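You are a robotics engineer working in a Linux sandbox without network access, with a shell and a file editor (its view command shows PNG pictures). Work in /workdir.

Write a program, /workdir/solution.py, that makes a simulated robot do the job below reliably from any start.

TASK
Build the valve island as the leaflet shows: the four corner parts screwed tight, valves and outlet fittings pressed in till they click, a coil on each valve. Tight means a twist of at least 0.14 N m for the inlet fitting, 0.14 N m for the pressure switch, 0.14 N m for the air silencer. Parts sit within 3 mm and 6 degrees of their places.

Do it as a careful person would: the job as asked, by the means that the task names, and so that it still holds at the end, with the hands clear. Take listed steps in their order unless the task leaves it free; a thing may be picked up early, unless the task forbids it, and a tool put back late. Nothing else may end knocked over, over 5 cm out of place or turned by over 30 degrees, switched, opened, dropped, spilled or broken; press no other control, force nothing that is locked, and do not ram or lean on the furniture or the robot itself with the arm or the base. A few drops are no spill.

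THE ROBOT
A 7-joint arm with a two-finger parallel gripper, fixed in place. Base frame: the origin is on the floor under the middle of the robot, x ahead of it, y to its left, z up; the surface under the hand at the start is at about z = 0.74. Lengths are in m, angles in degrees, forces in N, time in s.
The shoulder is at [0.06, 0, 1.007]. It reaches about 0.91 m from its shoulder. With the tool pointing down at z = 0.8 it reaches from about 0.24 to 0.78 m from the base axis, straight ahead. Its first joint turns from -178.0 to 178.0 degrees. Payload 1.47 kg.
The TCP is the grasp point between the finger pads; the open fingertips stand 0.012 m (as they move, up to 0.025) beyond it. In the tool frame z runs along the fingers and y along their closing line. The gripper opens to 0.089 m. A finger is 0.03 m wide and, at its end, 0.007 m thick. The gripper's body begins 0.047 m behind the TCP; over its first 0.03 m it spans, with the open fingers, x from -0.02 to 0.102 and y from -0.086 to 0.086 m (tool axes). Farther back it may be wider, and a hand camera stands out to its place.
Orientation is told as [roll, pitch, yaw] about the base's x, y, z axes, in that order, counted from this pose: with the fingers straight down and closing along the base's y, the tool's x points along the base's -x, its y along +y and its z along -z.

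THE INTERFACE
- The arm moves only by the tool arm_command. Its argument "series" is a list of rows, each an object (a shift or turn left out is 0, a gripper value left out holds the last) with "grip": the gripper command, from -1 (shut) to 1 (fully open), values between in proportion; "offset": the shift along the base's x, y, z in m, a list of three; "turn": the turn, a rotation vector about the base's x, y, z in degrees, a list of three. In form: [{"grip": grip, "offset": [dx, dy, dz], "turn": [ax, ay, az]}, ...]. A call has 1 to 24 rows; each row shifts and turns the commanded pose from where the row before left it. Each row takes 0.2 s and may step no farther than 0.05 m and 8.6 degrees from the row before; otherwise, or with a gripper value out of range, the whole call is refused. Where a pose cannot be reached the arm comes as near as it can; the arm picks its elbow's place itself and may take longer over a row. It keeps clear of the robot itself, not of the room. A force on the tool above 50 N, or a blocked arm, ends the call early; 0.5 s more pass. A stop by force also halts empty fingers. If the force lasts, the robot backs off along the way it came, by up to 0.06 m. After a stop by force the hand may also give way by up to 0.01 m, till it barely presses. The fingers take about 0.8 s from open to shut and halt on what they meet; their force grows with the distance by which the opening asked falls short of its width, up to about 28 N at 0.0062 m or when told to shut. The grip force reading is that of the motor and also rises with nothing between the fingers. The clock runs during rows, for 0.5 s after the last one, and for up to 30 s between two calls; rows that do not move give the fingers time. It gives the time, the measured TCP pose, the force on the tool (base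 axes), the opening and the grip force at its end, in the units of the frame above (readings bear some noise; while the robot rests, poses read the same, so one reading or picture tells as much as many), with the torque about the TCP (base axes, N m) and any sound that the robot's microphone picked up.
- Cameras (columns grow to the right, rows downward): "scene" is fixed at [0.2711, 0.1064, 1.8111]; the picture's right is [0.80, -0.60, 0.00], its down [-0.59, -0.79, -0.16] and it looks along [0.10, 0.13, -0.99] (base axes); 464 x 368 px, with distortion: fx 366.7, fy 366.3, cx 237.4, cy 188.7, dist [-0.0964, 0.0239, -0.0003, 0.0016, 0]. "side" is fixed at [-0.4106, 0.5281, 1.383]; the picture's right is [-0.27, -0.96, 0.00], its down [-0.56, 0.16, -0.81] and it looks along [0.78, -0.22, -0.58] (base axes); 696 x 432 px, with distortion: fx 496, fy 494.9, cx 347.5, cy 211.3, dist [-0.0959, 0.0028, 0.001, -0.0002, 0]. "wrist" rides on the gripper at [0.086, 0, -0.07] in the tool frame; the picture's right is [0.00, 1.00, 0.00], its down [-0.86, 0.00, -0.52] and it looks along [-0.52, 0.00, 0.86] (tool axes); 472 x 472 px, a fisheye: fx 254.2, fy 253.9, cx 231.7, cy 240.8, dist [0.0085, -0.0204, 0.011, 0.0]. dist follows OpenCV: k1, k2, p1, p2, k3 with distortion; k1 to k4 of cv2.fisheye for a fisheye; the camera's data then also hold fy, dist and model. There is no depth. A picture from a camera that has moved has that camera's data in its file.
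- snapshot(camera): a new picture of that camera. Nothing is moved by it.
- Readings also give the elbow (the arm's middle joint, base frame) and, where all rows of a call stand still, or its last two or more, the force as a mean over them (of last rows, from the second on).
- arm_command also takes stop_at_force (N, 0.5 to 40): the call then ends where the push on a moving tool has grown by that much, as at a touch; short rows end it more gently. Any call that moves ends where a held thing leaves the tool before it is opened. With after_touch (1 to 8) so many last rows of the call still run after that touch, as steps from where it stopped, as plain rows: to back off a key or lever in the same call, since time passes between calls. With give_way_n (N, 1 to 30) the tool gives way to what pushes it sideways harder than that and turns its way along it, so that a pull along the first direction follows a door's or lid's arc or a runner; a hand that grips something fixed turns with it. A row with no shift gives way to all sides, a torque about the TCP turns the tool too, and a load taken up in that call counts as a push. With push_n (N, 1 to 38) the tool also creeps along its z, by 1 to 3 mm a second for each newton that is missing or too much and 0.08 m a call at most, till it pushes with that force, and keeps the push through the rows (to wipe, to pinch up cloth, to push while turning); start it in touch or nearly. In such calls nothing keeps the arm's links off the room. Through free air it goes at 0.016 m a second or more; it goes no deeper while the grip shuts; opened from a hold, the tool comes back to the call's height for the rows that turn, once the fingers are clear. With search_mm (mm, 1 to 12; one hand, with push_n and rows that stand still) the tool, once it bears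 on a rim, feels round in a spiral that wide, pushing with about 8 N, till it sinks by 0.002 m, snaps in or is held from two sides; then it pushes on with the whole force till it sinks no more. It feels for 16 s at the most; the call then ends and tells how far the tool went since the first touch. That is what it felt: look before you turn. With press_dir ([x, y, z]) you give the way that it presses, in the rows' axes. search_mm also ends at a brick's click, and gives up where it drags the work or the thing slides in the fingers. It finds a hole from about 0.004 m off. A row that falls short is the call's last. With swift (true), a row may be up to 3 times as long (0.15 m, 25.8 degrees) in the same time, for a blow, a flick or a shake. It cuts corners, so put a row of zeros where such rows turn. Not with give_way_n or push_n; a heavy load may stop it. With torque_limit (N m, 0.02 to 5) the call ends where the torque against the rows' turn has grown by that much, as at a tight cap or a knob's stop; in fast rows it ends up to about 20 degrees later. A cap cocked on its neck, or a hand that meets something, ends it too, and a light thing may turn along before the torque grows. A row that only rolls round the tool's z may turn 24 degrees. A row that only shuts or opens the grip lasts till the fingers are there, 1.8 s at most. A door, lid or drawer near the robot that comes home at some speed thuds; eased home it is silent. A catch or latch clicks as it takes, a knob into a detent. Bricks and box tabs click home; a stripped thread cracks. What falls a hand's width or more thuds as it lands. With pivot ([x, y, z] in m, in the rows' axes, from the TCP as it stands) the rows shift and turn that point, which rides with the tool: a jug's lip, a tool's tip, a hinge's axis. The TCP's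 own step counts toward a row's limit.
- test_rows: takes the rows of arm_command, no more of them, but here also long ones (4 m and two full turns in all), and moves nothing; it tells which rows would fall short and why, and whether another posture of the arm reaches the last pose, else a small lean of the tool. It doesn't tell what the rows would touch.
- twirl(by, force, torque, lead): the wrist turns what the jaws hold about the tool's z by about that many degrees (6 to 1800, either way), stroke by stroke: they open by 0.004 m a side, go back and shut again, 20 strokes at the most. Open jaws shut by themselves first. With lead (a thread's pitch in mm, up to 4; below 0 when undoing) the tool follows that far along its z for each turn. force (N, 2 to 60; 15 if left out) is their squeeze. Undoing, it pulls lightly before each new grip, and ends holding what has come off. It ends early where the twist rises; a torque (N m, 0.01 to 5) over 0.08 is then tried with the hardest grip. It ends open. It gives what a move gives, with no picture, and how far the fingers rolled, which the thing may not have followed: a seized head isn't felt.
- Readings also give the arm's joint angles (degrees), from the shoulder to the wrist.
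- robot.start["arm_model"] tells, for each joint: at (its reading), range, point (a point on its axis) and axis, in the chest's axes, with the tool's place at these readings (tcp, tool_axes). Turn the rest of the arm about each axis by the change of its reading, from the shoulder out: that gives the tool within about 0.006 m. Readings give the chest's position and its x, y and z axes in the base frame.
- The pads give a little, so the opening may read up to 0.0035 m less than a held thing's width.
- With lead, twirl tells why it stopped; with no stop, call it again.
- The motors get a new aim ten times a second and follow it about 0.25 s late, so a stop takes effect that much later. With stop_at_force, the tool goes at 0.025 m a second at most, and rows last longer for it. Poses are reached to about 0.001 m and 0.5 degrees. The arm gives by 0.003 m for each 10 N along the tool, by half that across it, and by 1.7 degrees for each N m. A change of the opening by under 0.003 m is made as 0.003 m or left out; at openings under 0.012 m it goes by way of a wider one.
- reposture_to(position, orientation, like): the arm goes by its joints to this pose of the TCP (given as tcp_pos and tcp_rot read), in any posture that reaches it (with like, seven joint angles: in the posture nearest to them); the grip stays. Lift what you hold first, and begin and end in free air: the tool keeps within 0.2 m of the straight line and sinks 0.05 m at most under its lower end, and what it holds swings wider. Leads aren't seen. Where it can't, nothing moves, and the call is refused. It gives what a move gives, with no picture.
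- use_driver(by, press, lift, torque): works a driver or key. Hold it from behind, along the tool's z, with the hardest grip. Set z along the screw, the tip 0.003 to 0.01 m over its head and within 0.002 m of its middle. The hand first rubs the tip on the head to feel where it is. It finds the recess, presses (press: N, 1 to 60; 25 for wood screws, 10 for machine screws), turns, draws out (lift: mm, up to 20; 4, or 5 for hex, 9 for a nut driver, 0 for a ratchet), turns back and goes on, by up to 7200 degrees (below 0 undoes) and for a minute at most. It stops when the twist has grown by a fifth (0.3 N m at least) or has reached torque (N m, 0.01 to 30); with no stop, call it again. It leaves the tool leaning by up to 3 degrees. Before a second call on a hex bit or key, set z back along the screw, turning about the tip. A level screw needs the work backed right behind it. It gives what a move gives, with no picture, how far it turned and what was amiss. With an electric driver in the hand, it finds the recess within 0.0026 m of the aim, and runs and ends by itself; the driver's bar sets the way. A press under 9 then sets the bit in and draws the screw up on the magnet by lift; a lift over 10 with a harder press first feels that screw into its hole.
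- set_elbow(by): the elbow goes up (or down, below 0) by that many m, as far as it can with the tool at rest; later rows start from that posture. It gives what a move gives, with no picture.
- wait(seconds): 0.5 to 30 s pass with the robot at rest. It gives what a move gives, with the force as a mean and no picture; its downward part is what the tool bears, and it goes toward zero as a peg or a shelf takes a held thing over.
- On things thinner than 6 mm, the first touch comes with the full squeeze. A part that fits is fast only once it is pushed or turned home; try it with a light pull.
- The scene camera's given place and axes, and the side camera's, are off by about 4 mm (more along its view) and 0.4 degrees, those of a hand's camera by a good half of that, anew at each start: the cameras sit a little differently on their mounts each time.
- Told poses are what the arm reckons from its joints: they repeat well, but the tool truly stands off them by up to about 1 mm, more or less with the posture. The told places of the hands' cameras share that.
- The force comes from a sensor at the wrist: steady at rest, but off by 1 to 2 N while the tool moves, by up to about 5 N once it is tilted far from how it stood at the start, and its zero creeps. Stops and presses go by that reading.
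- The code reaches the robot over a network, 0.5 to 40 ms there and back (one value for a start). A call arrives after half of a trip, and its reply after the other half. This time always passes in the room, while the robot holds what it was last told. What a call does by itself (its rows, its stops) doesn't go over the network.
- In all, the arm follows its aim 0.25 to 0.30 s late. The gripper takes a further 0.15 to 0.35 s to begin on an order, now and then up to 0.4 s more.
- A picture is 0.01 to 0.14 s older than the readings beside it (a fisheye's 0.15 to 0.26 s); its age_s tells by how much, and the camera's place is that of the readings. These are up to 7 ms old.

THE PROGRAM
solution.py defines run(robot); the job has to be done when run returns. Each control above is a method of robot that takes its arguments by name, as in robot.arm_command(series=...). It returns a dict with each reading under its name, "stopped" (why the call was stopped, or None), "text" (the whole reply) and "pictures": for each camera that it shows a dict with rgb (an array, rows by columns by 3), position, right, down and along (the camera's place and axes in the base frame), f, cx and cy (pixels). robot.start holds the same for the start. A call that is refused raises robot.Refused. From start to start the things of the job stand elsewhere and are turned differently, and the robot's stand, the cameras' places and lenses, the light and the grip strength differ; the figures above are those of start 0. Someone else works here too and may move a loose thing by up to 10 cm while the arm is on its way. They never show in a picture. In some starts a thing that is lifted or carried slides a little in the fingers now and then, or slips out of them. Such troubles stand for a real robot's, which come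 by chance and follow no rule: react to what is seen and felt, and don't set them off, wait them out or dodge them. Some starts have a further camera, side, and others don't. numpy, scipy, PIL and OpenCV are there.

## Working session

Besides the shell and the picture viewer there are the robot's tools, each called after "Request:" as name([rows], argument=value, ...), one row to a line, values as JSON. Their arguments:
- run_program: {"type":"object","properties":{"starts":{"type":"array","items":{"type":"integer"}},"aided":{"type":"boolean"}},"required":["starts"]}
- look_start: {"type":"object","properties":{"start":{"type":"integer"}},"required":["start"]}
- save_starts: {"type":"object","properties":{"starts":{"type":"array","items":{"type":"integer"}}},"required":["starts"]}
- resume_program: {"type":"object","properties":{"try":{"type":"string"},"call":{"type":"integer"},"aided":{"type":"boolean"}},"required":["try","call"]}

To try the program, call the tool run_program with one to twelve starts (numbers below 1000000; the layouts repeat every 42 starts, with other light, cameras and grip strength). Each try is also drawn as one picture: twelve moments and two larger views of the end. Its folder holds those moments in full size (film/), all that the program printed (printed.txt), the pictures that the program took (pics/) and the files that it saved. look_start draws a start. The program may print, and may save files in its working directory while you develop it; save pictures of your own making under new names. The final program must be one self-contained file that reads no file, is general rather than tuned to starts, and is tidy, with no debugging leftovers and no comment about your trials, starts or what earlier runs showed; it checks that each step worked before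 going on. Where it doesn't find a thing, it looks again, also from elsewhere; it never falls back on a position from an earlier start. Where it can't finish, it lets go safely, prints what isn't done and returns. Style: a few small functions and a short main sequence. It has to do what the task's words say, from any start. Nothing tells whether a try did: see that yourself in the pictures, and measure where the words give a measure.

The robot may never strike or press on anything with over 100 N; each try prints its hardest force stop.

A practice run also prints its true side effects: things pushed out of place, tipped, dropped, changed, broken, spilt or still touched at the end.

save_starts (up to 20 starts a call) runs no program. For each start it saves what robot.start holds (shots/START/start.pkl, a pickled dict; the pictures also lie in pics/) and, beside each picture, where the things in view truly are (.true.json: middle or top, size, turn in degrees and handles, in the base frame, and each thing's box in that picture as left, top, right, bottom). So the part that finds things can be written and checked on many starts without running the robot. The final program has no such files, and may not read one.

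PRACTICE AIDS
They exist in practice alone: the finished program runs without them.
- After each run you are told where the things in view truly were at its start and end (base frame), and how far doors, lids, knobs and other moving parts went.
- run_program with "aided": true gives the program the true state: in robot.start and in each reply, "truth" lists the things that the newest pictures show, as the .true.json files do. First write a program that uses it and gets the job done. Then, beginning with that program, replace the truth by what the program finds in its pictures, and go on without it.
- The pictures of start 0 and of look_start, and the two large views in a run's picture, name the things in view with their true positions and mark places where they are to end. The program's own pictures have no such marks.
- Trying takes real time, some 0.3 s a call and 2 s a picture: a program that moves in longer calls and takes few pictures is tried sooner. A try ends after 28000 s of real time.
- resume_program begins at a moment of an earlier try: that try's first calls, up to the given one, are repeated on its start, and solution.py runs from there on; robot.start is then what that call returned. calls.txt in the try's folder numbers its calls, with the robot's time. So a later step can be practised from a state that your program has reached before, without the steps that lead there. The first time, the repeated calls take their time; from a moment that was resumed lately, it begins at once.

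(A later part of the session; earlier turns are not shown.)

Request:
run_program(starts=[18,34,17,35,23,19,20,15,37,13,43,45])

```text
start 18: the program ran to its end; ended at 1957 s after 854 calls; force stops 0; side effects: none; picture: runs/018_start18/film.png
truly, at the start (base frame, m): valve manifold middle [0.408, -0.054, 0.753], turned 173.0 degrees; solenoid coil middle [0.302, 0.087, 0.751], turned -7.0 degrees; solenoid coil middle [0.444, 0.27, 0.767], turned 153.0 degrees; solenoid coil middle [0.329, 0.256, 0.767], turned -165.0 degrees; solenoid coil middle [0.415, 0.221, 0.767], turned 153.0 degrees; air valve middle [0.508, 0.307, 0.781], turned -94.0 degrees; outlet fitting middle [0.357, -0.307, 0.761], turned -90.0 degrees; outlet fitting middle [0.417, -0.307, 0.761], turned -90.0 degrees; air valve middle [0.45, 0.051, 0.751], turned -117.0 degrees; outlet fitting middle [0.357, -0.367, 0.761], turned -90.0 degrees; outlet fitting middle [0.417, -0.367, 0.761], turned -90.0 degrees; air valve middle [0.504, 0.247, 0.781], turned -94.0 degrees; outlet fitting middle [0.357, -0.427, 0.761], turned -90.0 degrees; outlet fitting middle [0.297, -0.469, 0.747], turned 95.0 degrees; air valve middle [0.496, 0.127, 0.781], turned -94.0 degrees; outlet fitting middle [0.298, -0.389, 0.747], turned 83.0 degrees
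truly, at the end (base frame, m): valve manifold middle [0.408, -0.054, 0.753], turned 173.0 degrees; solenoid coil middle [0.345, -0.058, 0.812], turned 98.0 degrees; solenoid coil middle [0.386, -0.063, 0.812], turned -99.0 degrees; solenoid coil middle [0.428, -0.069, 0.812], turned -9.0 degrees; solenoid coil middle [0.47, -0.074, 0.812], turned -41.0 degrees; air valve middle [0.387, -0.052, 0.793], turned 173.0 degrees; outlet fitting middle [0.394, 0.0, 0.773], turned -22.0 degrees; outlet fitting middle [0.381, -0.103, 0.773], turned 112.0 degrees; air valve middle [0.429, -0.057, 0.793], turned 173.0 degrees; outlet fitting middle [0.477, -0.01, 0.773], turned -75.0 degrees; outlet fitting middle [0.464, -0.113, 0.773], turned 158.0 degrees; air valve middle [0.471, -0.062, 0.793], turned 173.0 degrees; outlet fitting middle [0.435, -0.005, 0.773], turned -52.0 degrees; outlet fitting middle [0.339, -0.098, 0.773], turned -140.0 degrees; air valve middle [0.346, -0.046, 0.793], turned 173.0 degrees; outlet fitting middle [0.352, 0.005, 0.773], turned 147.0 degrees
Looking round again: the part slipped out of the jaws.
Looking round again: the part slipped out of the jaws.
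Looking round again: the part slipped out of the jaws.
Looking round again: the part slipped out of the jaws.
The valve island is built.
t 1956.7 real 2894 cpu 437

start 34: the program ran to its end; ended at 1752 s after 773 calls; force stops 0; side effects: none; picture: runs/018_start34/film.png
truly, at the start (base frame, m): valve manifold middle [0.428, -0.056, 0.753], turned -164.0 degrees; solenoid coil middle [0.552, 0.112, 0.751], turned 146.0 degrees; solenoid coil middle [0.375, 0.221, 0.767], turned -161.0 degrees; solenoid coil middle [0.451, 0.298, 0.767], turned -176.0 degrees; solenoid coil middle [0.482, 0.351, 0.767], turned 152.0 degrees; air valve middle [0.486, 0.1, 0.751], turned 168.0 degrees; outlet fitting middle [0.292, -0.292, 0.747], turned 112.0 degrees; outlet fitting middle [0.465, -0.185, 0.747], turned -5.0 degrees; air valve middle [0.502, 0.24, 0.781], turned -90.0 degrees; outlet fitting middle [0.357, -0.3, 0.761], turned -90.0 degrees; outlet fitting middle [0.417, -0.3, 0.761], turned -90.0 degrees; air valve middle [0.502, 0.3, 0.781], turned -90.0 degrees; outlet fitting middle [0.417, -0.24, 0.761], turned -126.0 degrees; outlet fitting middle [0.417, -0.36, 0.761], turned -90.0 degrees; air valve middle [0.502, 0.18, 0.781], turned -90.0 degrees; outlet fitting middle [0.357, -0.42, 0.761], turned -90.0 degrees
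truly, at the end (base frame, m): valve manifold middle [0.428, -0.056, 0.753], turned -164.0 degrees; solenoid coil middle [0.492, -0.05, 0.812], turned -97.0 degrees; solenoid coil middle [0.452, -0.061, 0.812], turned -84.0 degrees; solenoid coil middle [0.371, -0.085, 0.812], turned 55.0 degrees; solenoid coil middle [0.411, -0.073, 0.812], turned 85.0 degrees; air valve middle [0.408, -0.061, 0.793], turned -164.0 degrees; outlet fitting middle [0.353, -0.023, 0.773], turned 13.0 degrees; outlet fitting middle [0.422, -0.111, 0.773], turned -130.0 degrees; air valve middle [0.448, -0.05, 0.793], turned -164.0 degrees; outlet fitting middle [0.434, 0.0, 0.773], turned 103.0 degrees; outlet fitting middle [0.503, -0.088, 0.773], turned -52.0 degrees; air valve middle [0.489, -0.039, 0.793], turned -164.0 degrees; outlet fitting middle [0.474, 0.012, 0.773], turned 53.0 degrees; outlet fitting middle [0.462, -0.1, 0.773], turned -54.0 degrees; air valve middle [0.367, -0.073, 0.793], turned -164.0 degrees; outlet fitting middle [0.394, -0.011, 0.773], turned 155.0 degrees
Looking round again: the part slipped out of the jaws.
Looking round again: the part slipped out of the jaws.
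The valve island is built.
t 1751.9 real 2553 cpu 315

start 17: the program ran to its end; ended at 2026 s after 869 calls; force stops 0; side effects: none; picture: runs/018_start17/film.png
truly, at the start (base frame, m): valve manifold middle [0.44, -0.084, 0.753], turned -25.0 degrees; solenoid coil middle [0.44, 0.233, 0.767], turned -176.0 degrees; solenoid coil middle [0.359, 0.153, 0.767], turned 71.0 degrees; solenoid coil middle [0.324, 0.325, 0.767], turned -38.0 degrees; solenoid coil middle [0.508, 0.058, 0.751], turned -102.0 degrees; air valve middle [0.502, 0.31, 0.781], turned -90.0 degrees; outlet fitting middle [0.291, -0.297, 0.747], turned 36.0 degrees; outlet fitting middle [0.464, -0.229, 0.747], turned -82.0 degrees; air valve middle [0.436, 0.053, 0.751], turned -28.0 degrees; outlet fitting middle [0.357, -0.35, 0.761], turned -90.0 degrees; outlet fitting middle [0.417, -0.35, 0.761], turned -90.0 degrees; air valve middle [0.502, 0.25, 0.781], turned -90.0 degrees; outlet fitting middle [0.357, -0.41, 0.761], turned -90.0 degrees; outlet fitting middle [0.417, -0.41, 0.761], turned -90.0 degrees; air valve middle [0.502, 0.13, 0.781], turned -90.0 degrees; outlet fitting middle [0.291, -0.482, 0.747], turned -138.0 degrees
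truly, at the end (base frame, m): valve manifold middle [0.44, -0.085, 0.753], turned -25.0 degrees; solenoid coil middle [0.464, -0.082, 0.812], turned 120.0 degrees; solenoid coil middle [0.388, -0.047, 0.812], turned 113.0 degrees; solenoid coil middle [0.426, -0.064, 0.812], turned -32.0 degrees; solenoid coil middle [0.502, -0.101, 0.812], turned 125.0 degrees; air valve middle [0.383, -0.058, 0.793], turned -25.0 degrees; outlet fitting middle [0.437, -0.141, 0.773], turned 96.0 degrees; outlet fitting middle [0.519, -0.063, 0.773], turned -121.0 degrees; air valve middle [0.421, -0.076, 0.793], turned -25.0 degrees; outlet fitting middle [0.399, -0.123, 0.773], turned 113.0 degrees; outlet fitting middle [0.442, -0.029, 0.773], turned -32.0 degrees; air valve middle [0.459, -0.093, 0.792], turned -25.0 degrees; outlet fitting middle [0.361, -0.106, 0.773], turned 125.0 degrees; outlet fitting middle [0.481, -0.046, 0.773], turned -62.0 degrees; air valve middle [0.497, -0.111, 0.793], turned -25.0 degrees; outlet fitting middle [0.335, -0.426, 0.77], turned 139.0 degrees
Looking round again: the part slipped out of the jaws.
Looking round again: no way to take a blue fitting.
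Looking round again: no way to take a blue fitting.
Looking round again: no way to take a blue fitting.
Looking round again: no way to take a blue fitting.
Looking round again: no way to take a blue fitting.
Looking round again: no way to take a blue fitting.
Looking round again: no way to take a blue fitting.
Not done: blue fitting
t 2025.7 real 2996 cpu 525

start 35: the program ran to its end; ended at 1718 s after 746 calls; force stops 0; side effects: none; picture: runs/018_start35/film.png
truly, at the start (base frame, m): valve manifold middle [0.433, 0.115, 0.753], turned 158.0 degrees; solenoid coil middle [0.447, 0.305, 0.767], turned -162.0 degrees; solenoid coil middle [0.422, 0.454, 0.767], turned 108.0 degrees; solenoid coil middle [0.293, 0.329, 0.751], turned 77.0 degrees; solenoid coil middle [0.344, 0.281, 0.767], turned 38.0 degrees; air valve middle [0.496, 0.51, 0.781], turned -85.0 degrees; outlet fitting middle [0.357, -0.09, 0.761], turned -90.0 degrees; outlet fitting middle [0.417, -0.09, 0.761], turned -90.0 degrees; air valve middle [0.506, 0.391, 0.781], turned -85.0 degrees; outlet fitting middle [0.297, -0.075, 0.747], turned 96.0 degrees; outlet fitting middle [0.417, -0.15, 0.761], turned -90.0 degrees; air valve middle [0.501, 0.451, 0.781], turned -85.0 degrees; outlet fitting middle [0.29, -0.107, 0.747], turned -107.0 degrees; outlet fitting middle [0.417, -0.21, 0.761], turned -90.0 degrees; air valve middle [0.512, 0.331, 0.781], turned -85.0 degrees; outlet fitting middle [0.357, -0.27, 0.761], turned -90.0 degrees
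truly, at the end (base frame, m): valve manifold middle [0.433, 0.115, 0.753], turned 158.0 degrees; solenoid coil middle [0.487, 0.081, 0.812], turned -6.0 degrees; solenoid coil middle [0.409, 0.112, 0.812], turned 16.0 degrees; solenoid coil middle [0.37, 0.127, 0.812], turned -30.0 degrees; solenoid coil middle [0.448, 0.096, 0.812], turned -179.0 degrees; air valve middle [0.413, 0.123, 0.793], turned 158.0 degrees; outlet fitting middle [0.51, 0.14, 0.773], turned -124.0 degrees; outlet fitting middle [0.433, 0.059, 0.773], turned 81.0 degrees; air valve middle [0.452, 0.107, 0.793], turned 158.0 degrees; outlet fitting middle [0.393, 0.186, 0.773], turned 56.0 degrees; outlet fitting middle [0.355, 0.09, 0.773], turned 14.0 degrees; air valve middle [0.491, 0.092, 0.793], turned 158.0 degrees; outlet fitting middle [0.432, 0.171, 0.773], turned -103.0 degrees; outlet fitting middle [0.394, 0.074, 0.773], turned 58.0 degrees; air valve middle [0.374, 0.138, 0.793], turned 158.0 degrees; outlet fitting middle [0.471, 0.155, 0.773], turned -84.0 degrees
Looking round again: no way to take a blue fitting.
Looking round again: the fingers met something beside the part.
Looking round again: the blue fitting was not grasped as planned.
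The valve island is built.
t 1718.2 real 2743 cpu 356

start 23: the program ran to its end; ended at 1737 s after 735 calls; force stops 0; side effects: none; picture: runs/018_start23/film.png
truly, at the start (base frame, m): valve manifold middle [0.443, 0.163, 0.753], turned 6.0 degrees; solenoid coil middle [0.428, 0.401, 0.767], turned -12.0 degrees; solenoid coil middle [0.377, 0.508, 0.767], turned 23.0 degrees; solenoid coil middle [0.33, 0.381, 0.767], turned 79.0 degrees; solenoid coil middle [0.364, 0.303, 0.767], turned -125.0 degrees; air valve middle [0.498, 0.515, 0.781], turned -89.0 degrees; outlet fitting middle [0.479, -0.036, 0.747], turned 33.0 degrees; outlet fitting middle [0.417, -0.09, 0.761], turned -90.0 degrees; air valve middle [0.5, 0.395, 0.781], turned -89.0 degrees; outlet fitting middle [0.289, -0.12, 0.747], turned 17.0 degrees; outlet fitting middle [0.29, -0.217, 0.747], turned -49.0 degrees; air valve middle [0.499, 0.455, 0.781], turned -89.0 degrees; outlet fitting middle [0.293, -0.276, 0.747], turned 42.0 degrees; outlet fitting middle [0.293, -0.166, 0.747], turned 69.0 degrees; air valve middle [0.501, 0.335, 0.781], turned -89.0 degrees; outlet fitting middle [0.357, -0.27, 0.761], turned -90.0 degrees
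truly, at the end (base frame, m): valve manifold middle [0.442, 0.163, 0.753], turned 6.0 degrees; solenoid coil middle [0.42, 0.174, 0.812], turned 23.0 degrees; solenoid coil middle [0.462, 0.177, 0.812], turned 74.0 degrees; solenoid coil middle [0.504, 0.181, 0.812], turned -83.0 degrees; solenoid coil middle [0.379, 0.169, 0.812], turned -79.0 degrees; air valve middle [0.38, 0.157, 0.793], turned 6.0 degrees; outlet fitting middle [0.51, 0.118, 0.773], turned 95.0 degrees; outlet fitting middle [0.374, 0.208, 0.773], turned -4.0 degrees; air valve middle [0.421, 0.161, 0.793], turned 6.0 degrees; outlet fitting middle [0.469, 0.114, 0.773], turned 76.0 degrees; outlet fitting middle [0.5, 0.221, 0.773], turned -74.0 degrees; air valve middle [0.463, 0.166, 0.793], turned 6.0 degrees; outlet fitting middle [0.427, 0.109, 0.773], turned 81.0 degrees; outlet fitting middle [0.458, 0.217, 0.773], turned 38.0 degrees; air valve middle [0.505, 0.17, 0.793], turned 6.0 degrees; outlet fitting middle [0.385, 0.105, 0.773], turned 122.0 degrees
The valve island is built.
t 1737.3 real 2593 cpu 350

start 19: the program ran to its end; ended at 1571 s after 605 calls; force stops 0; side effects: none; picture: runs/018_start19/film.png
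truly, at the start (base frame, m): valve manifold middle [0.467, 0.12, 0.753], turned -90.0 degrees; solenoid coil middle [0.347, 0.344, 0.767], turned 23.0 degrees; solenoid coil middle [0.403, 0.475, 0.767], turned 119.0 degrees; solenoid coil middle [0.424, 0.399, 0.767], turned -67.0 degrees; solenoid coil middle [0.387, 0.267, 0.751], turned 31.0 degrees; air valve middle [0.486, 0.515, 0.781], turned -91.0 degrees; outlet fitting middle [0.294, -0.182, 0.747], turned -82.0 degrees; outlet fitting middle [0.417, -0.09, 0.761], turned -90.0 degrees; air valve middle [0.485, 0.395, 0.781], turned -91.0 degrees; outlet fitting middle [0.357, -0.15, 0.761], turned -90.0 degrees; outlet fitting middle [0.466, -0.035, 0.747], turned 36.0 degrees; air valve middle [0.31, 0.254, 0.751], turned 148.0 degrees; outlet fitting middle [0.357, -0.21, 0.761], turned -90.0 degrees; outlet fitting middle [0.293, -0.094, 0.747], turned 167.0 degrees; air valve middle [0.588, 0.266, 0.751], turned 55.0 degrees; outlet fitting middle [0.357, -0.27, 0.761], turned -90.0 degrees
truly, at the end (base frame, m): valve manifold middle [0.466, 0.12, 0.753], turned -90.0 degrees; solenoid coil middle [0.347, 0.344, 0.767], turned 23.0 degrees; solenoid coil middle [0.403, 0.475, 0.767], turned 119.0 degrees; solenoid coil middle [0.424, 0.399, 0.767], turned -67.0 degrees; solenoid coil middle [0.387, 0.267, 0.751], turned 31.0 degrees; air valve middle [0.486, 0.515, 0.781], turned -91.0 degrees; outlet fitting middle [0.294, -0.182, 0.747], turned -82.0 degrees; outlet fitting middle [0.518, 0.141, 0.773], turned 64.0 degrees; air valve middle [0.485, 0.395, 0.781], turned -91.0 degrees; outlet fitting middle [0.357, -0.15, 0.761], turned -90.0 degrees; outlet fitting middle [0.466, -0.035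, 0.747], turned 36.0 degrees; air valve middle [0.31, 0.254, 0.751], turned 148.0 degrees; outlet fitting middle [0.357, -0.21, 0.761], turned -90.0 degrees; outlet fitting middle [0.518, 0.099, 0.773], turned -105.0 degrees; air valve middle [0.588, 0.266, 0.751], turned 55.0 degrees; outlet fitting middle [0.357, -0.27, 0.761], turned -90.0 degrees
Looking round again: the part slipped out of the jaws.
Looking round again: the part slipped out of the jaws.
Looking round again: no way to take a orange fitting.
Looking round again: no way to take a orange fitting.
Looking round again: no way to take a orange fitting.
Looking round again: no way to take a orange fitting.
Looking round again: no way to take a orange fitting.
Looking round again: no way to take a orange fitting.
Looking round again: no way to take a orange fitting.
Looking round again: no way to take a orange fitting.
Not done: orange fitting, green valve, white valve, green valve, red valve, coil, coil, coil, coil, blue fitting, blue fitting, blue fitting, blue fitting
t 1570.9 real 2825 cpu 650

start 20: the program ran to its end; ended at 1707 s after 749 calls; force stops 0; side effects: none; picture: runs/018_start20/film.png
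truly, at the start (base frame, m): valve manifold middle [0.586, 0.082, 0.753], turned 4.0 degrees; solenoid coil middle [0.501, 0.4, 0.767], turned -172.0 degrees; solenoid coil middle [0.553, 0.52, 0.767], turned -102.0 degrees; solenoid coil middle [0.596, 0.392, 0.767], turned 118.0 degrees; solenoid coil middle [0.463, 0.506, 0.767], turned -30.0 degrees; air valve middle [0.648, 0.517, 0.781], turned -87.0 degrees; outlet fitting middle [0.442, -0.149, 0.747], turned 103.0 degrees; outlet fitting middle [0.62, -0.04, 0.747], turned -167.0 degrees; air valve middle [0.681, 0.233, 0.751], turned -78.0 degrees; outlet fitting middle [0.441, -0.107, 0.747], turned 47.0 degrees; outlet fitting middle [0.441, -0.258, 0.747], turned 8.0 degrees; air valve middle [0.651, 0.457, 0.781], turned -87.0 degrees; outlet fitting middle [0.507, -0.21, 0.761], turned -90.0 degrees; outlet fitting middle [0.567, -0.21, 0.761], turned -90.0 degrees; air valve middle [0.441, 0.23, 0.751], turned -95.0 degrees; outlet fitting middle [0.507, -0.27, 0.761], turned -90.0 degrees
truly, at the end (base frame, m): valve manifold middle [0.585, 0.081, 0.753], turned 4.0 degrees; solenoid coil middle [0.606, 0.096, 0.812], turned 150.0 degrees; solenoid coil middle [0.564, 0.092, 0.812], turned -53.0 degrees; solenoid coil middle [0.522, 0.089, 0.812], turned 20.0 degrees; solenoid coil middle [0.647, 0.099, 0.812], turned -75.0 degrees; air valve middle [0.523, 0.077, 0.793], turned 4.0 degrees; outlet fitting middle [0.652, 0.034, 0.773], turned -139.0 degrees; outlet fitting middle [0.644, 0.138, 0.773], turned -88.0 degrees; air valve middle [0.564, 0.08, 0.793], turned 4.0 degrees; outlet fitting middle [0.61, 0.031, 0.773], turned 139.0 degrees; outlet fitting middle [0.603, 0.135, 0.773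], turned -10.0 degrees; air valve middle [0.606, 0.083, 0.792], turned 4.0 degrees; outlet fitting middle [0.526, 0.025, 0.773], turned -46.0 degrees; outlet fitting middle [0.561, 0.132, 0.773], turned 170.0 degrees; air valve middle [0.648, 0.086, 0.793], turned 4.0 degrees; outlet fitting middle [0.568, 0.028, 0.773], turned -40.0 degrees
The valve island is built.
t 1707.3 real 2506 cpu 311

start 15: the program ran to its end; ended at 1839 s after 777 calls; force stops 0; side effects: none; picture: runs/018_start15/film.png
truly, at the start (base frame, m): valve manifold middle [0.221, 0.454, 0.753], turned -67.0 degrees; solenoid coil middle [-0.068, 0.574, 0.767], turned 3.0 degrees; solenoid coil middle [-0.025, 0.487, 0.751], turned 135.0 degrees; solenoid coil middle [-0.114, 0.696, 0.767], turned -112.0 degrees; solenoid coil middle [0.043, 0.604, 0.767], turned 96.0 degrees; air valve middle [-0.012, 0.786, 0.781], turned -44.0 degrees; outlet fitting middle [0.259, 0.221, 0.747], turned 55.0 degrees; outlet fitting middle [0.359, 0.302, 0.761], turned -45.0 degrees; air valve middle [0.074, 0.702, 0.781], turned -44.0 degrees; outlet fitting middle [0.305, 0.187, 0.747], turned -135.0 degrees; outlet fitting middle [0.401, 0.259, 0.761], turned -45.0 degrees; air valve middle [0.031, 0.744, 0.781], turned -44.0 degrees; outlet fitting middle [0.443, 0.133, 0.761], turned -52.0 degrees; outlet fitting middle [0.443, 0.217, 0.761], turned -45.0 degrees; air valve middle [0.117, 0.66, 0.781], turned -44.0 degrees; outlet fitting middle [0.329, 0.15, 0.747], turned -179.0 degrees
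truly, at the end (base frame, m): valve manifold middle [0.22, 0.454, 0.753], turned -67.0 degrees; solenoid coil middle [0.223, 0.478, 0.812], turned -118.0 degrees; solenoid coil middle [0.257, 0.4, 0.812], turned -142.0 degrees; solenoid coil middle [0.24, 0.439, 0.812], turned 101.0 degrees; solenoid coil middle [0.206, 0.517, 0.812], turned -27.0 degrees; air valve middle [0.229, 0.435, 0.793], turned -67.0 degrees; outlet fitting middle [0.164, 0.452, 0.773], turned -148.0 degrees; outlet fitting middle [0.26, 0.494, 0.773], turned 54.0 degrees; air valve middle [0.212, 0.473, 0.793], turned -67.0 degrees; outlet fitting middle [0.181, 0.414, 0.773], turned 95.0 degrees; outlet fitting middle [0.243, 0.532, 0.773], turned -174.0 degrees; air valve middle [0.196, 0.512, 0.793], turned -67.0 degrees; outlet fitting middle [0.148, 0.491, 0.773], turned -105.0 degrees; outlet fitting middle [0.293, 0.416, 0.773], turned 45.0 degrees; air valve middle [0.245, 0.396, 0.792], turned -67.0 degrees; outlet fitting middle [0.197, 0.375, 0.773], turned 88.0 degrees
Looking round again: the part slipped out of the jaws.
The valve island is built.
t 1838.9 real 2813 cpu 390

start 37: the program ran to its end; ended at 1556 s after 679 calls; force stops 0; side effects: none; picture: runs/018_start37/film.png
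truly, at the start (base frame, m): valve manifold middle [0.401, 0.412, 0.753], turned -180.0 degrees; solenoid coil middle [0.266, 0.558, 0.767], turned 163.0 degrees; solenoid coil middle [0.267, 0.498, 0.751], turned -140.0 degrees; solenoid coil middle [0.14, 0.552, 0.767], turned 92.0 degrees; solenoid coil middle [0.234, 0.596, 0.767], turned 150.0 degrees; air valve middle [0.174, 0.757, 0.781], turned -46.0 degrees; outlet fitting middle [0.499, 0.208, 0.761], turned -44.0 degrees; outlet fitting middle [0.54, 0.251, 0.761], turned -44.0 degrees; air valve middle [0.258, 0.671, 0.781], turned -46.0 degrees; outlet fitting middle [0.542, 0.166, 0.761], turned -44.0 degrees; outlet fitting middle [0.52, 0.096, 0.747], turned 22.0 degrees; air valve middle [0.216, 0.714, 0.781], turned -46.0 degrees; outlet fitting middle [0.585, 0.125, 0.761], turned -44.0 degrees; outlet fitting middle [0.588, 0.03, 0.747], turned -4.0 degrees; air valve middle [0.3, 0.628, 0.781], turned -46.0 degrees; outlet fitting middle [0.629, 0.083, 0.761], turned -44.0 degrees
truly, at the end (base frame, m): valve manifold middle [0.401, 0.412, 0.753], turned 180.0 degrees; solenoid coil middle [0.38, 0.4, 0.812], turned 91.0 degrees; solenoid coil middle [0.337, 0.401, 0.812], turned 15.0 degrees; solenoid coil middle [0.422, 0.4, 0.812], turned -84.0 degrees; solenoid coil middle [0.464, 0.401, 0.812], turned -130.0 degrees; air valve middle [0.464, 0.412, 0.793], turned 180.0 degrees; outlet fitting middle [0.38, 0.464, 0.773], turned -5.0 degrees; outlet fitting middle [0.422, 0.36, 0.773], turned 161.0 degrees; air valve middle [0.422, 0.412, 0.793], turned 180.0 degrees; outlet fitting middle [0.464, 0.464, 0.773], turned -23.0 degrees; outlet fitting middle [0.338, 0.36, 0.773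], turned 70.0 degrees; air valve middle [0.38, 0.412, 0.793], turned 180.0 degrees; outlet fitting middle [0.422, 0.464, 0.773], turned -8.0 degrees; outlet fitting middle [0.38, 0.36, 0.773], turned 164.0 degrees; air valve middle [0.338, 0.412, 0.793], turned 180.0 degrees; outlet fitting middle [0.338, 0.464, 0.773], turned 0.0 degrees
The valve island is built.
t 1556.3 real 2258 cpu 249

start 13: the program ran to its end; ended at 1755 s after 760 calls; force stops 0; side effects: none; picture: runs/018_start13/film.png
truly, at the start (base frame, m): valve manifold middle [0.313, 0.435, 0.753], turned 72.0 degrees; solenoid coil middle [0.269, 0.582, 0.751], turned -148.0 degrees; solenoid coil middle [0.1, 0.613, 0.767], turned -43.0 degrees; solenoid coil middle [0.022, 0.611, 0.767], turned -177.0 degrees; solenoid coil middle [0.08, 0.517, 0.767], turned -113.0 degrees; air valve middle [0.105, 0.758, 0.781], turned -47.0 degrees; outlet fitting middle [0.422, 0.224, 0.761], turned -45.0 degrees; outlet fitting middle [0.465, 0.266, 0.761], turned -45.0 degrees; air valve middle [0.187, 0.671, 0.781], turned -47.0 degrees; outlet fitting middle [0.465, 0.182, 0.761], turned -45.0 degrees; outlet fitting middle [0.507, 0.224, 0.761], turned -45.0 degrees; air valve middle [0.146, 0.715, 0.781], turned -47.0 degrees; outlet fitting middle [0.418, 0.136, 0.747], turned -179.0 degrees; outlet fitting middle [0.391, 0.168, 0.747], turned -16.0 degrees; air valve middle [0.229, 0.628, 0.781], turned -47.0 degrees; outlet fitting middle [0.477, 0.077, 0.747], turned -73.0 degrees
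truly, at the end (base frame, m): valve manifold middle [0.313, 0.435, 0.753], turned 72.0 degrees; solenoid coil middle [0.322, 0.499, 0.812], turned -23.0 degrees; solenoid coil middle [0.282, 0.379, 0.812], turned 45.0 degrees; solenoid coil middle [0.295, 0.419, 0.812], turned 143.0 degrees; solenoid coil middle [0.308, 0.459, 0.812], turned -153.0 degrees; air valve middle [0.32, 0.455, 0.793], turned 72.0 degrees; outlet fitting middle [0.343, 0.359, 0.773], turned 154.0 degrees; outlet fitting middle [0.257, 0.432, 0.773], turned 32.0 degrees; air valve middle [0.307, 0.415, 0.793], turned 72.0 degrees; outlet fitting middle [0.356, 0.399, 0.773], turned -180.0 degrees; outlet fitting middle [0.244, 0.392, 0.773], turned 60.0 degrees; air valve middle [0.293, 0.376, 0.793], turned 72.0 degrees; outlet fitting middle [0.382, 0.479, 0.773], turned 1.0 degrees; outlet fitting middle [0.284, 0.512, 0.773], turned 132.0 degrees; air valve middle [0.333, 0.495, 0.793], turned 72.0 degrees; outlet fitting middle [0.369, 0.439, 0.773], turned 154.0 degrees
Looking round again: no way to take a blue fitting.
The valve island is built.
t 1755.2 real 2715 cpu 355

start 43: the program ran to its end; ended at 1567 s after 678 calls; force stops 0; side effects: none; picture: runs/018_start43/film.png
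truly, at the start (base frame, m): valve manifold middle [0.436, 0.002, 0.753], turned 29.0 degrees; solenoid coil middle [0.432, 0.362, 0.767], turned 62.0 degrees; solenoid coil middle [0.431, 0.269, 0.767], turned 132.0 degrees; solenoid coil middle [0.355, 0.253, 0.767], turned -21.0 degrees; solenoid coil middle [0.325, 0.412, 0.767], turned 6.0 degrees; air valve middle [0.507, 0.41, 0.781], turned -88.0 degrees; outlet fitting middle [0.355, -0.206, 0.761], turned -89.0 degrees; outlet fitting middle [0.415, -0.205, 0.761], turned -89.0 degrees; air valve middle [0.512, 0.29, 0.781], turned -88.0 degrees; outlet fitting middle [0.355, -0.266, 0.761], turned -89.0 degrees; outlet fitting middle [0.415, -0.265, 0.761], turned -89.0 degrees; air valve middle [0.384, 0.154, 0.774], turned -15.0 degrees; outlet fitting middle [0.291, -0.333, 0.747], turned 175.0 degrees; outlet fitting middle [0.416, -0.325, 0.761], turned -89.0 degrees; air valve middle [0.421, 0.132, 0.751], turned 57.0 degrees; outlet fitting middle [0.298, -0.386, 0.747], turned -82.0 degrees
truly, at the end (base frame, m): valve manifold middle [0.436, 0.002, 0.753], turned 28.0 degrees; solenoid coil middle [0.449, 0.023, 0.812], turned 16.0 degrees; solenoid coil middle [0.375, -0.017, 0.812], turned -131.0 degrees; solenoid coil middle [0.412, 0.003, 0.812], turned 50.0 degrees; solenoid coil middle [0.486, 0.043, 0.812], turned -55.0 degrees; air valve middle [0.381, -0.028, 0.792], turned 28.0 degrees; outlet fitting middle [0.442, -0.053, 0.773], turned 167.0 degrees; outlet fitting middle [0.429, 0.058, 0.773], turned -12.0 degrees; air valve middle [0.417, -0.008, 0.793], turned 28.0 degrees; outlet fitting middle [0.405, -0.073, 0.773], turned 168.0 degrees; outlet fitting middle [0.356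, 0.018, 0.773], turned 54.0 degrees; air valve middle [0.454, 0.012, 0.793], turned 28.0 degrees; outlet fitting middle [0.479, -0.033, 0.773], turned 25.0 degrees; outlet fitting middle [0.466, 0.078, 0.773], turned -42.0 degrees; air valve middle [0.491, 0.032, 0.793], turned 28.0 degrees; outlet fitting middle [0.516, -0.013, 0.773], turned 125.0 degrees
The valve island is built.
t 1567.0 real 2374 cpu 261

start 45: the program ran to its end; ended at 1544 s after 653 calls; force stops 0; side effects: none; picture: runs/018_start45/film.png
truly, at the start (base frame, m): valve manifold middle [0.43, 0.057, 0.753], turned -15.0 degrees; solenoid coil middle [0.278, 0.389, 0.751], turned 98.0 degrees; solenoid coil middle [0.362, 0.215, 0.751], turned -45.0 degrees; solenoid coil middle [0.429, 0.326, 0.767], turned -139.0 degrees; solenoid coil middle [0.369, 0.42, 0.767], turned -164.0 degrees; air valve middle [0.502, 0.46, 0.781], turned -90.0 degrees; outlet fitting middle [0.357, -0.14, 0.761], turned -90.0 degrees; outlet fitting middle [0.417, -0.14, 0.761], turned -90.0 degrees; air valve middle [0.502, 0.34, 0.781], turned -90.0 degrees; outlet fitting middle [0.357, -0.2, 0.761], turned -90.0 degrees; outlet fitting middle [0.293, -0.199, 0.747], turned -42.0 degrees; air valve middle [0.502, 0.4, 0.781], turned -90.0 degrees; outlet fitting middle [0.357, -0.26, 0.761], turned -90.0 degrees; outlet fitting middle [0.417, -0.26, 0.761], turned -90.0 degrees; air valve middle [0.485, 0.225, 0.774], turned 88.0 degrees; outlet fitting middle [0.357, -0.32, 0.761], turned -90.0 degrees
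truly, at the end (base frame, m): valve manifold middle [0.43, 0.056, 0.753], turned -15.0 degrees; solenoid coil middle [0.495, 0.052, 0.812], turned -96.0 degrees; solenoid coil middle [0.454, 0.063, 0.812], turned 166.0 degrees; solenoid coil middle [0.372, 0.084, 0.812], turned -124.0 degrees; solenoid coil middle [0.413, 0.074, 0.812], turned -180.0 degrees; air valve middle [0.451, 0.051, 0.792], turned -15.0 degrees; outlet fitting middle [0.356, 0.022, 0.773], turned 59.0 degrees; outlet fitting middle [0.423, 0.112, 0.773], turned -60.0 degrees; air valve middle [0.41, 0.062, 0.793], turned -15.0 degrees; outlet fitting middle [0.397, 0.011, 0.773], turned 86.0 degrees; outlet fitting middle [0.504, 0.091, 0.773], turned -132.0 degrees; air valve middle [0.369, 0.072, 0.793], turned -15.0 degrees; outlet fitting middle [0.437, 0.001, 0.773], turned 124.0 degrees; outlet fitting middle [0.464, 0.101, 0.773], turned -76.0 degrees; air valve middle [0.491, 0.041, 0.793], turned -15.0 degrees; outlet fitting middle [0.478, -0.01, 0.773], turned 140.0 degrees
Looking round again: the part slipped out of the jaws.
The valve island is built.
t 1543.8 real 2340 cpu 285
```

```bash
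cd /workdir; ls; cat build.sh show.sh; wc -l src/*.py; cat solution.py; cat shim.py
```

```text
__pycache__
build.sh
cal.py
crop.py
dev.py
ed.py
geo.py
lst.py
main.py
mo.py
mont.py
pics
pp.sh
rec.py
runs
shim.py
shots
show.sh
solution.py
src
src_017
st.py
start0
t1.py
t2.py
t3.py
t4.py
t5.py
t6.py
tri.py
v
#!/bin/sh
cd /workdir; cat src/[a-z]_*.py > main.py
#!/bin/sh
# show.sh run_start [from [to]] : log lines between call numbers
awk -v a=${2:-0} -v b=${3:-999999} '{n=substr($1,2)+0} substr($0,1,1)!="[" || (n>=a && n<=b)' /workdir/runs/$1/log.txt | sed 's/  */ /g; s/\[ /[/g; s/ \]/]/g' | cut -c1-${W:-230}
  255 src/a_geo.py
  233 src/b_view.py
  236 src/c_find.py
  201 src/d_arm.py
  150 src/e_world.py
  189 src/f_plan.py
  337 src/g_job.py
 1601 total
import sys; sys.path.insert(0,'/workdir')
from shim import *
import json
def run(robot):
    resume=json.load(open('/workdir/resume.json')) if robot.start['t']>0 else None
    robot,cell,log=begin(robot,resume); t0=time.time()
    try:
        if cell: build(cell,cell.left); free_hand(cell); print('left',len(cell.left))
        else: main.run(robot)
    except Exception: log(traceback.format_exc()); print(traceback.format_exc()[-400:])
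    print('t',robot.t,'real',round(time.time()-t0),'cpu',round(time.process_time()))
"""dev only"""
import sys; sys.path.insert(0,'/workdir')
import main
from main import *
from rec import Rec
import time,pickle,os,traceback
def begin(robot,resume=None):
    robot=Rec(robot); f=open('log.txt','w')
    def log(*a): print(f'[{robot.n} {robot.t:.0f}]',*a,file=f,flush=True)
    main.log=log
    cell=None
    if resume:
        folder,n=resume
        with open(f'/workdir/{folder}/log.pkl','rb') as g:
            while True:
                name,kw,r=pickle.load(g)
                if name=='note' and r[0]=='cell' and r[1]==n: cell=pickle.loads(r[2]); cell.left=r[3] if len(r)>3 else None; break
        cell.robot=cell.arm.robot=robot; robot.n=n
    return robot,cell,log
```

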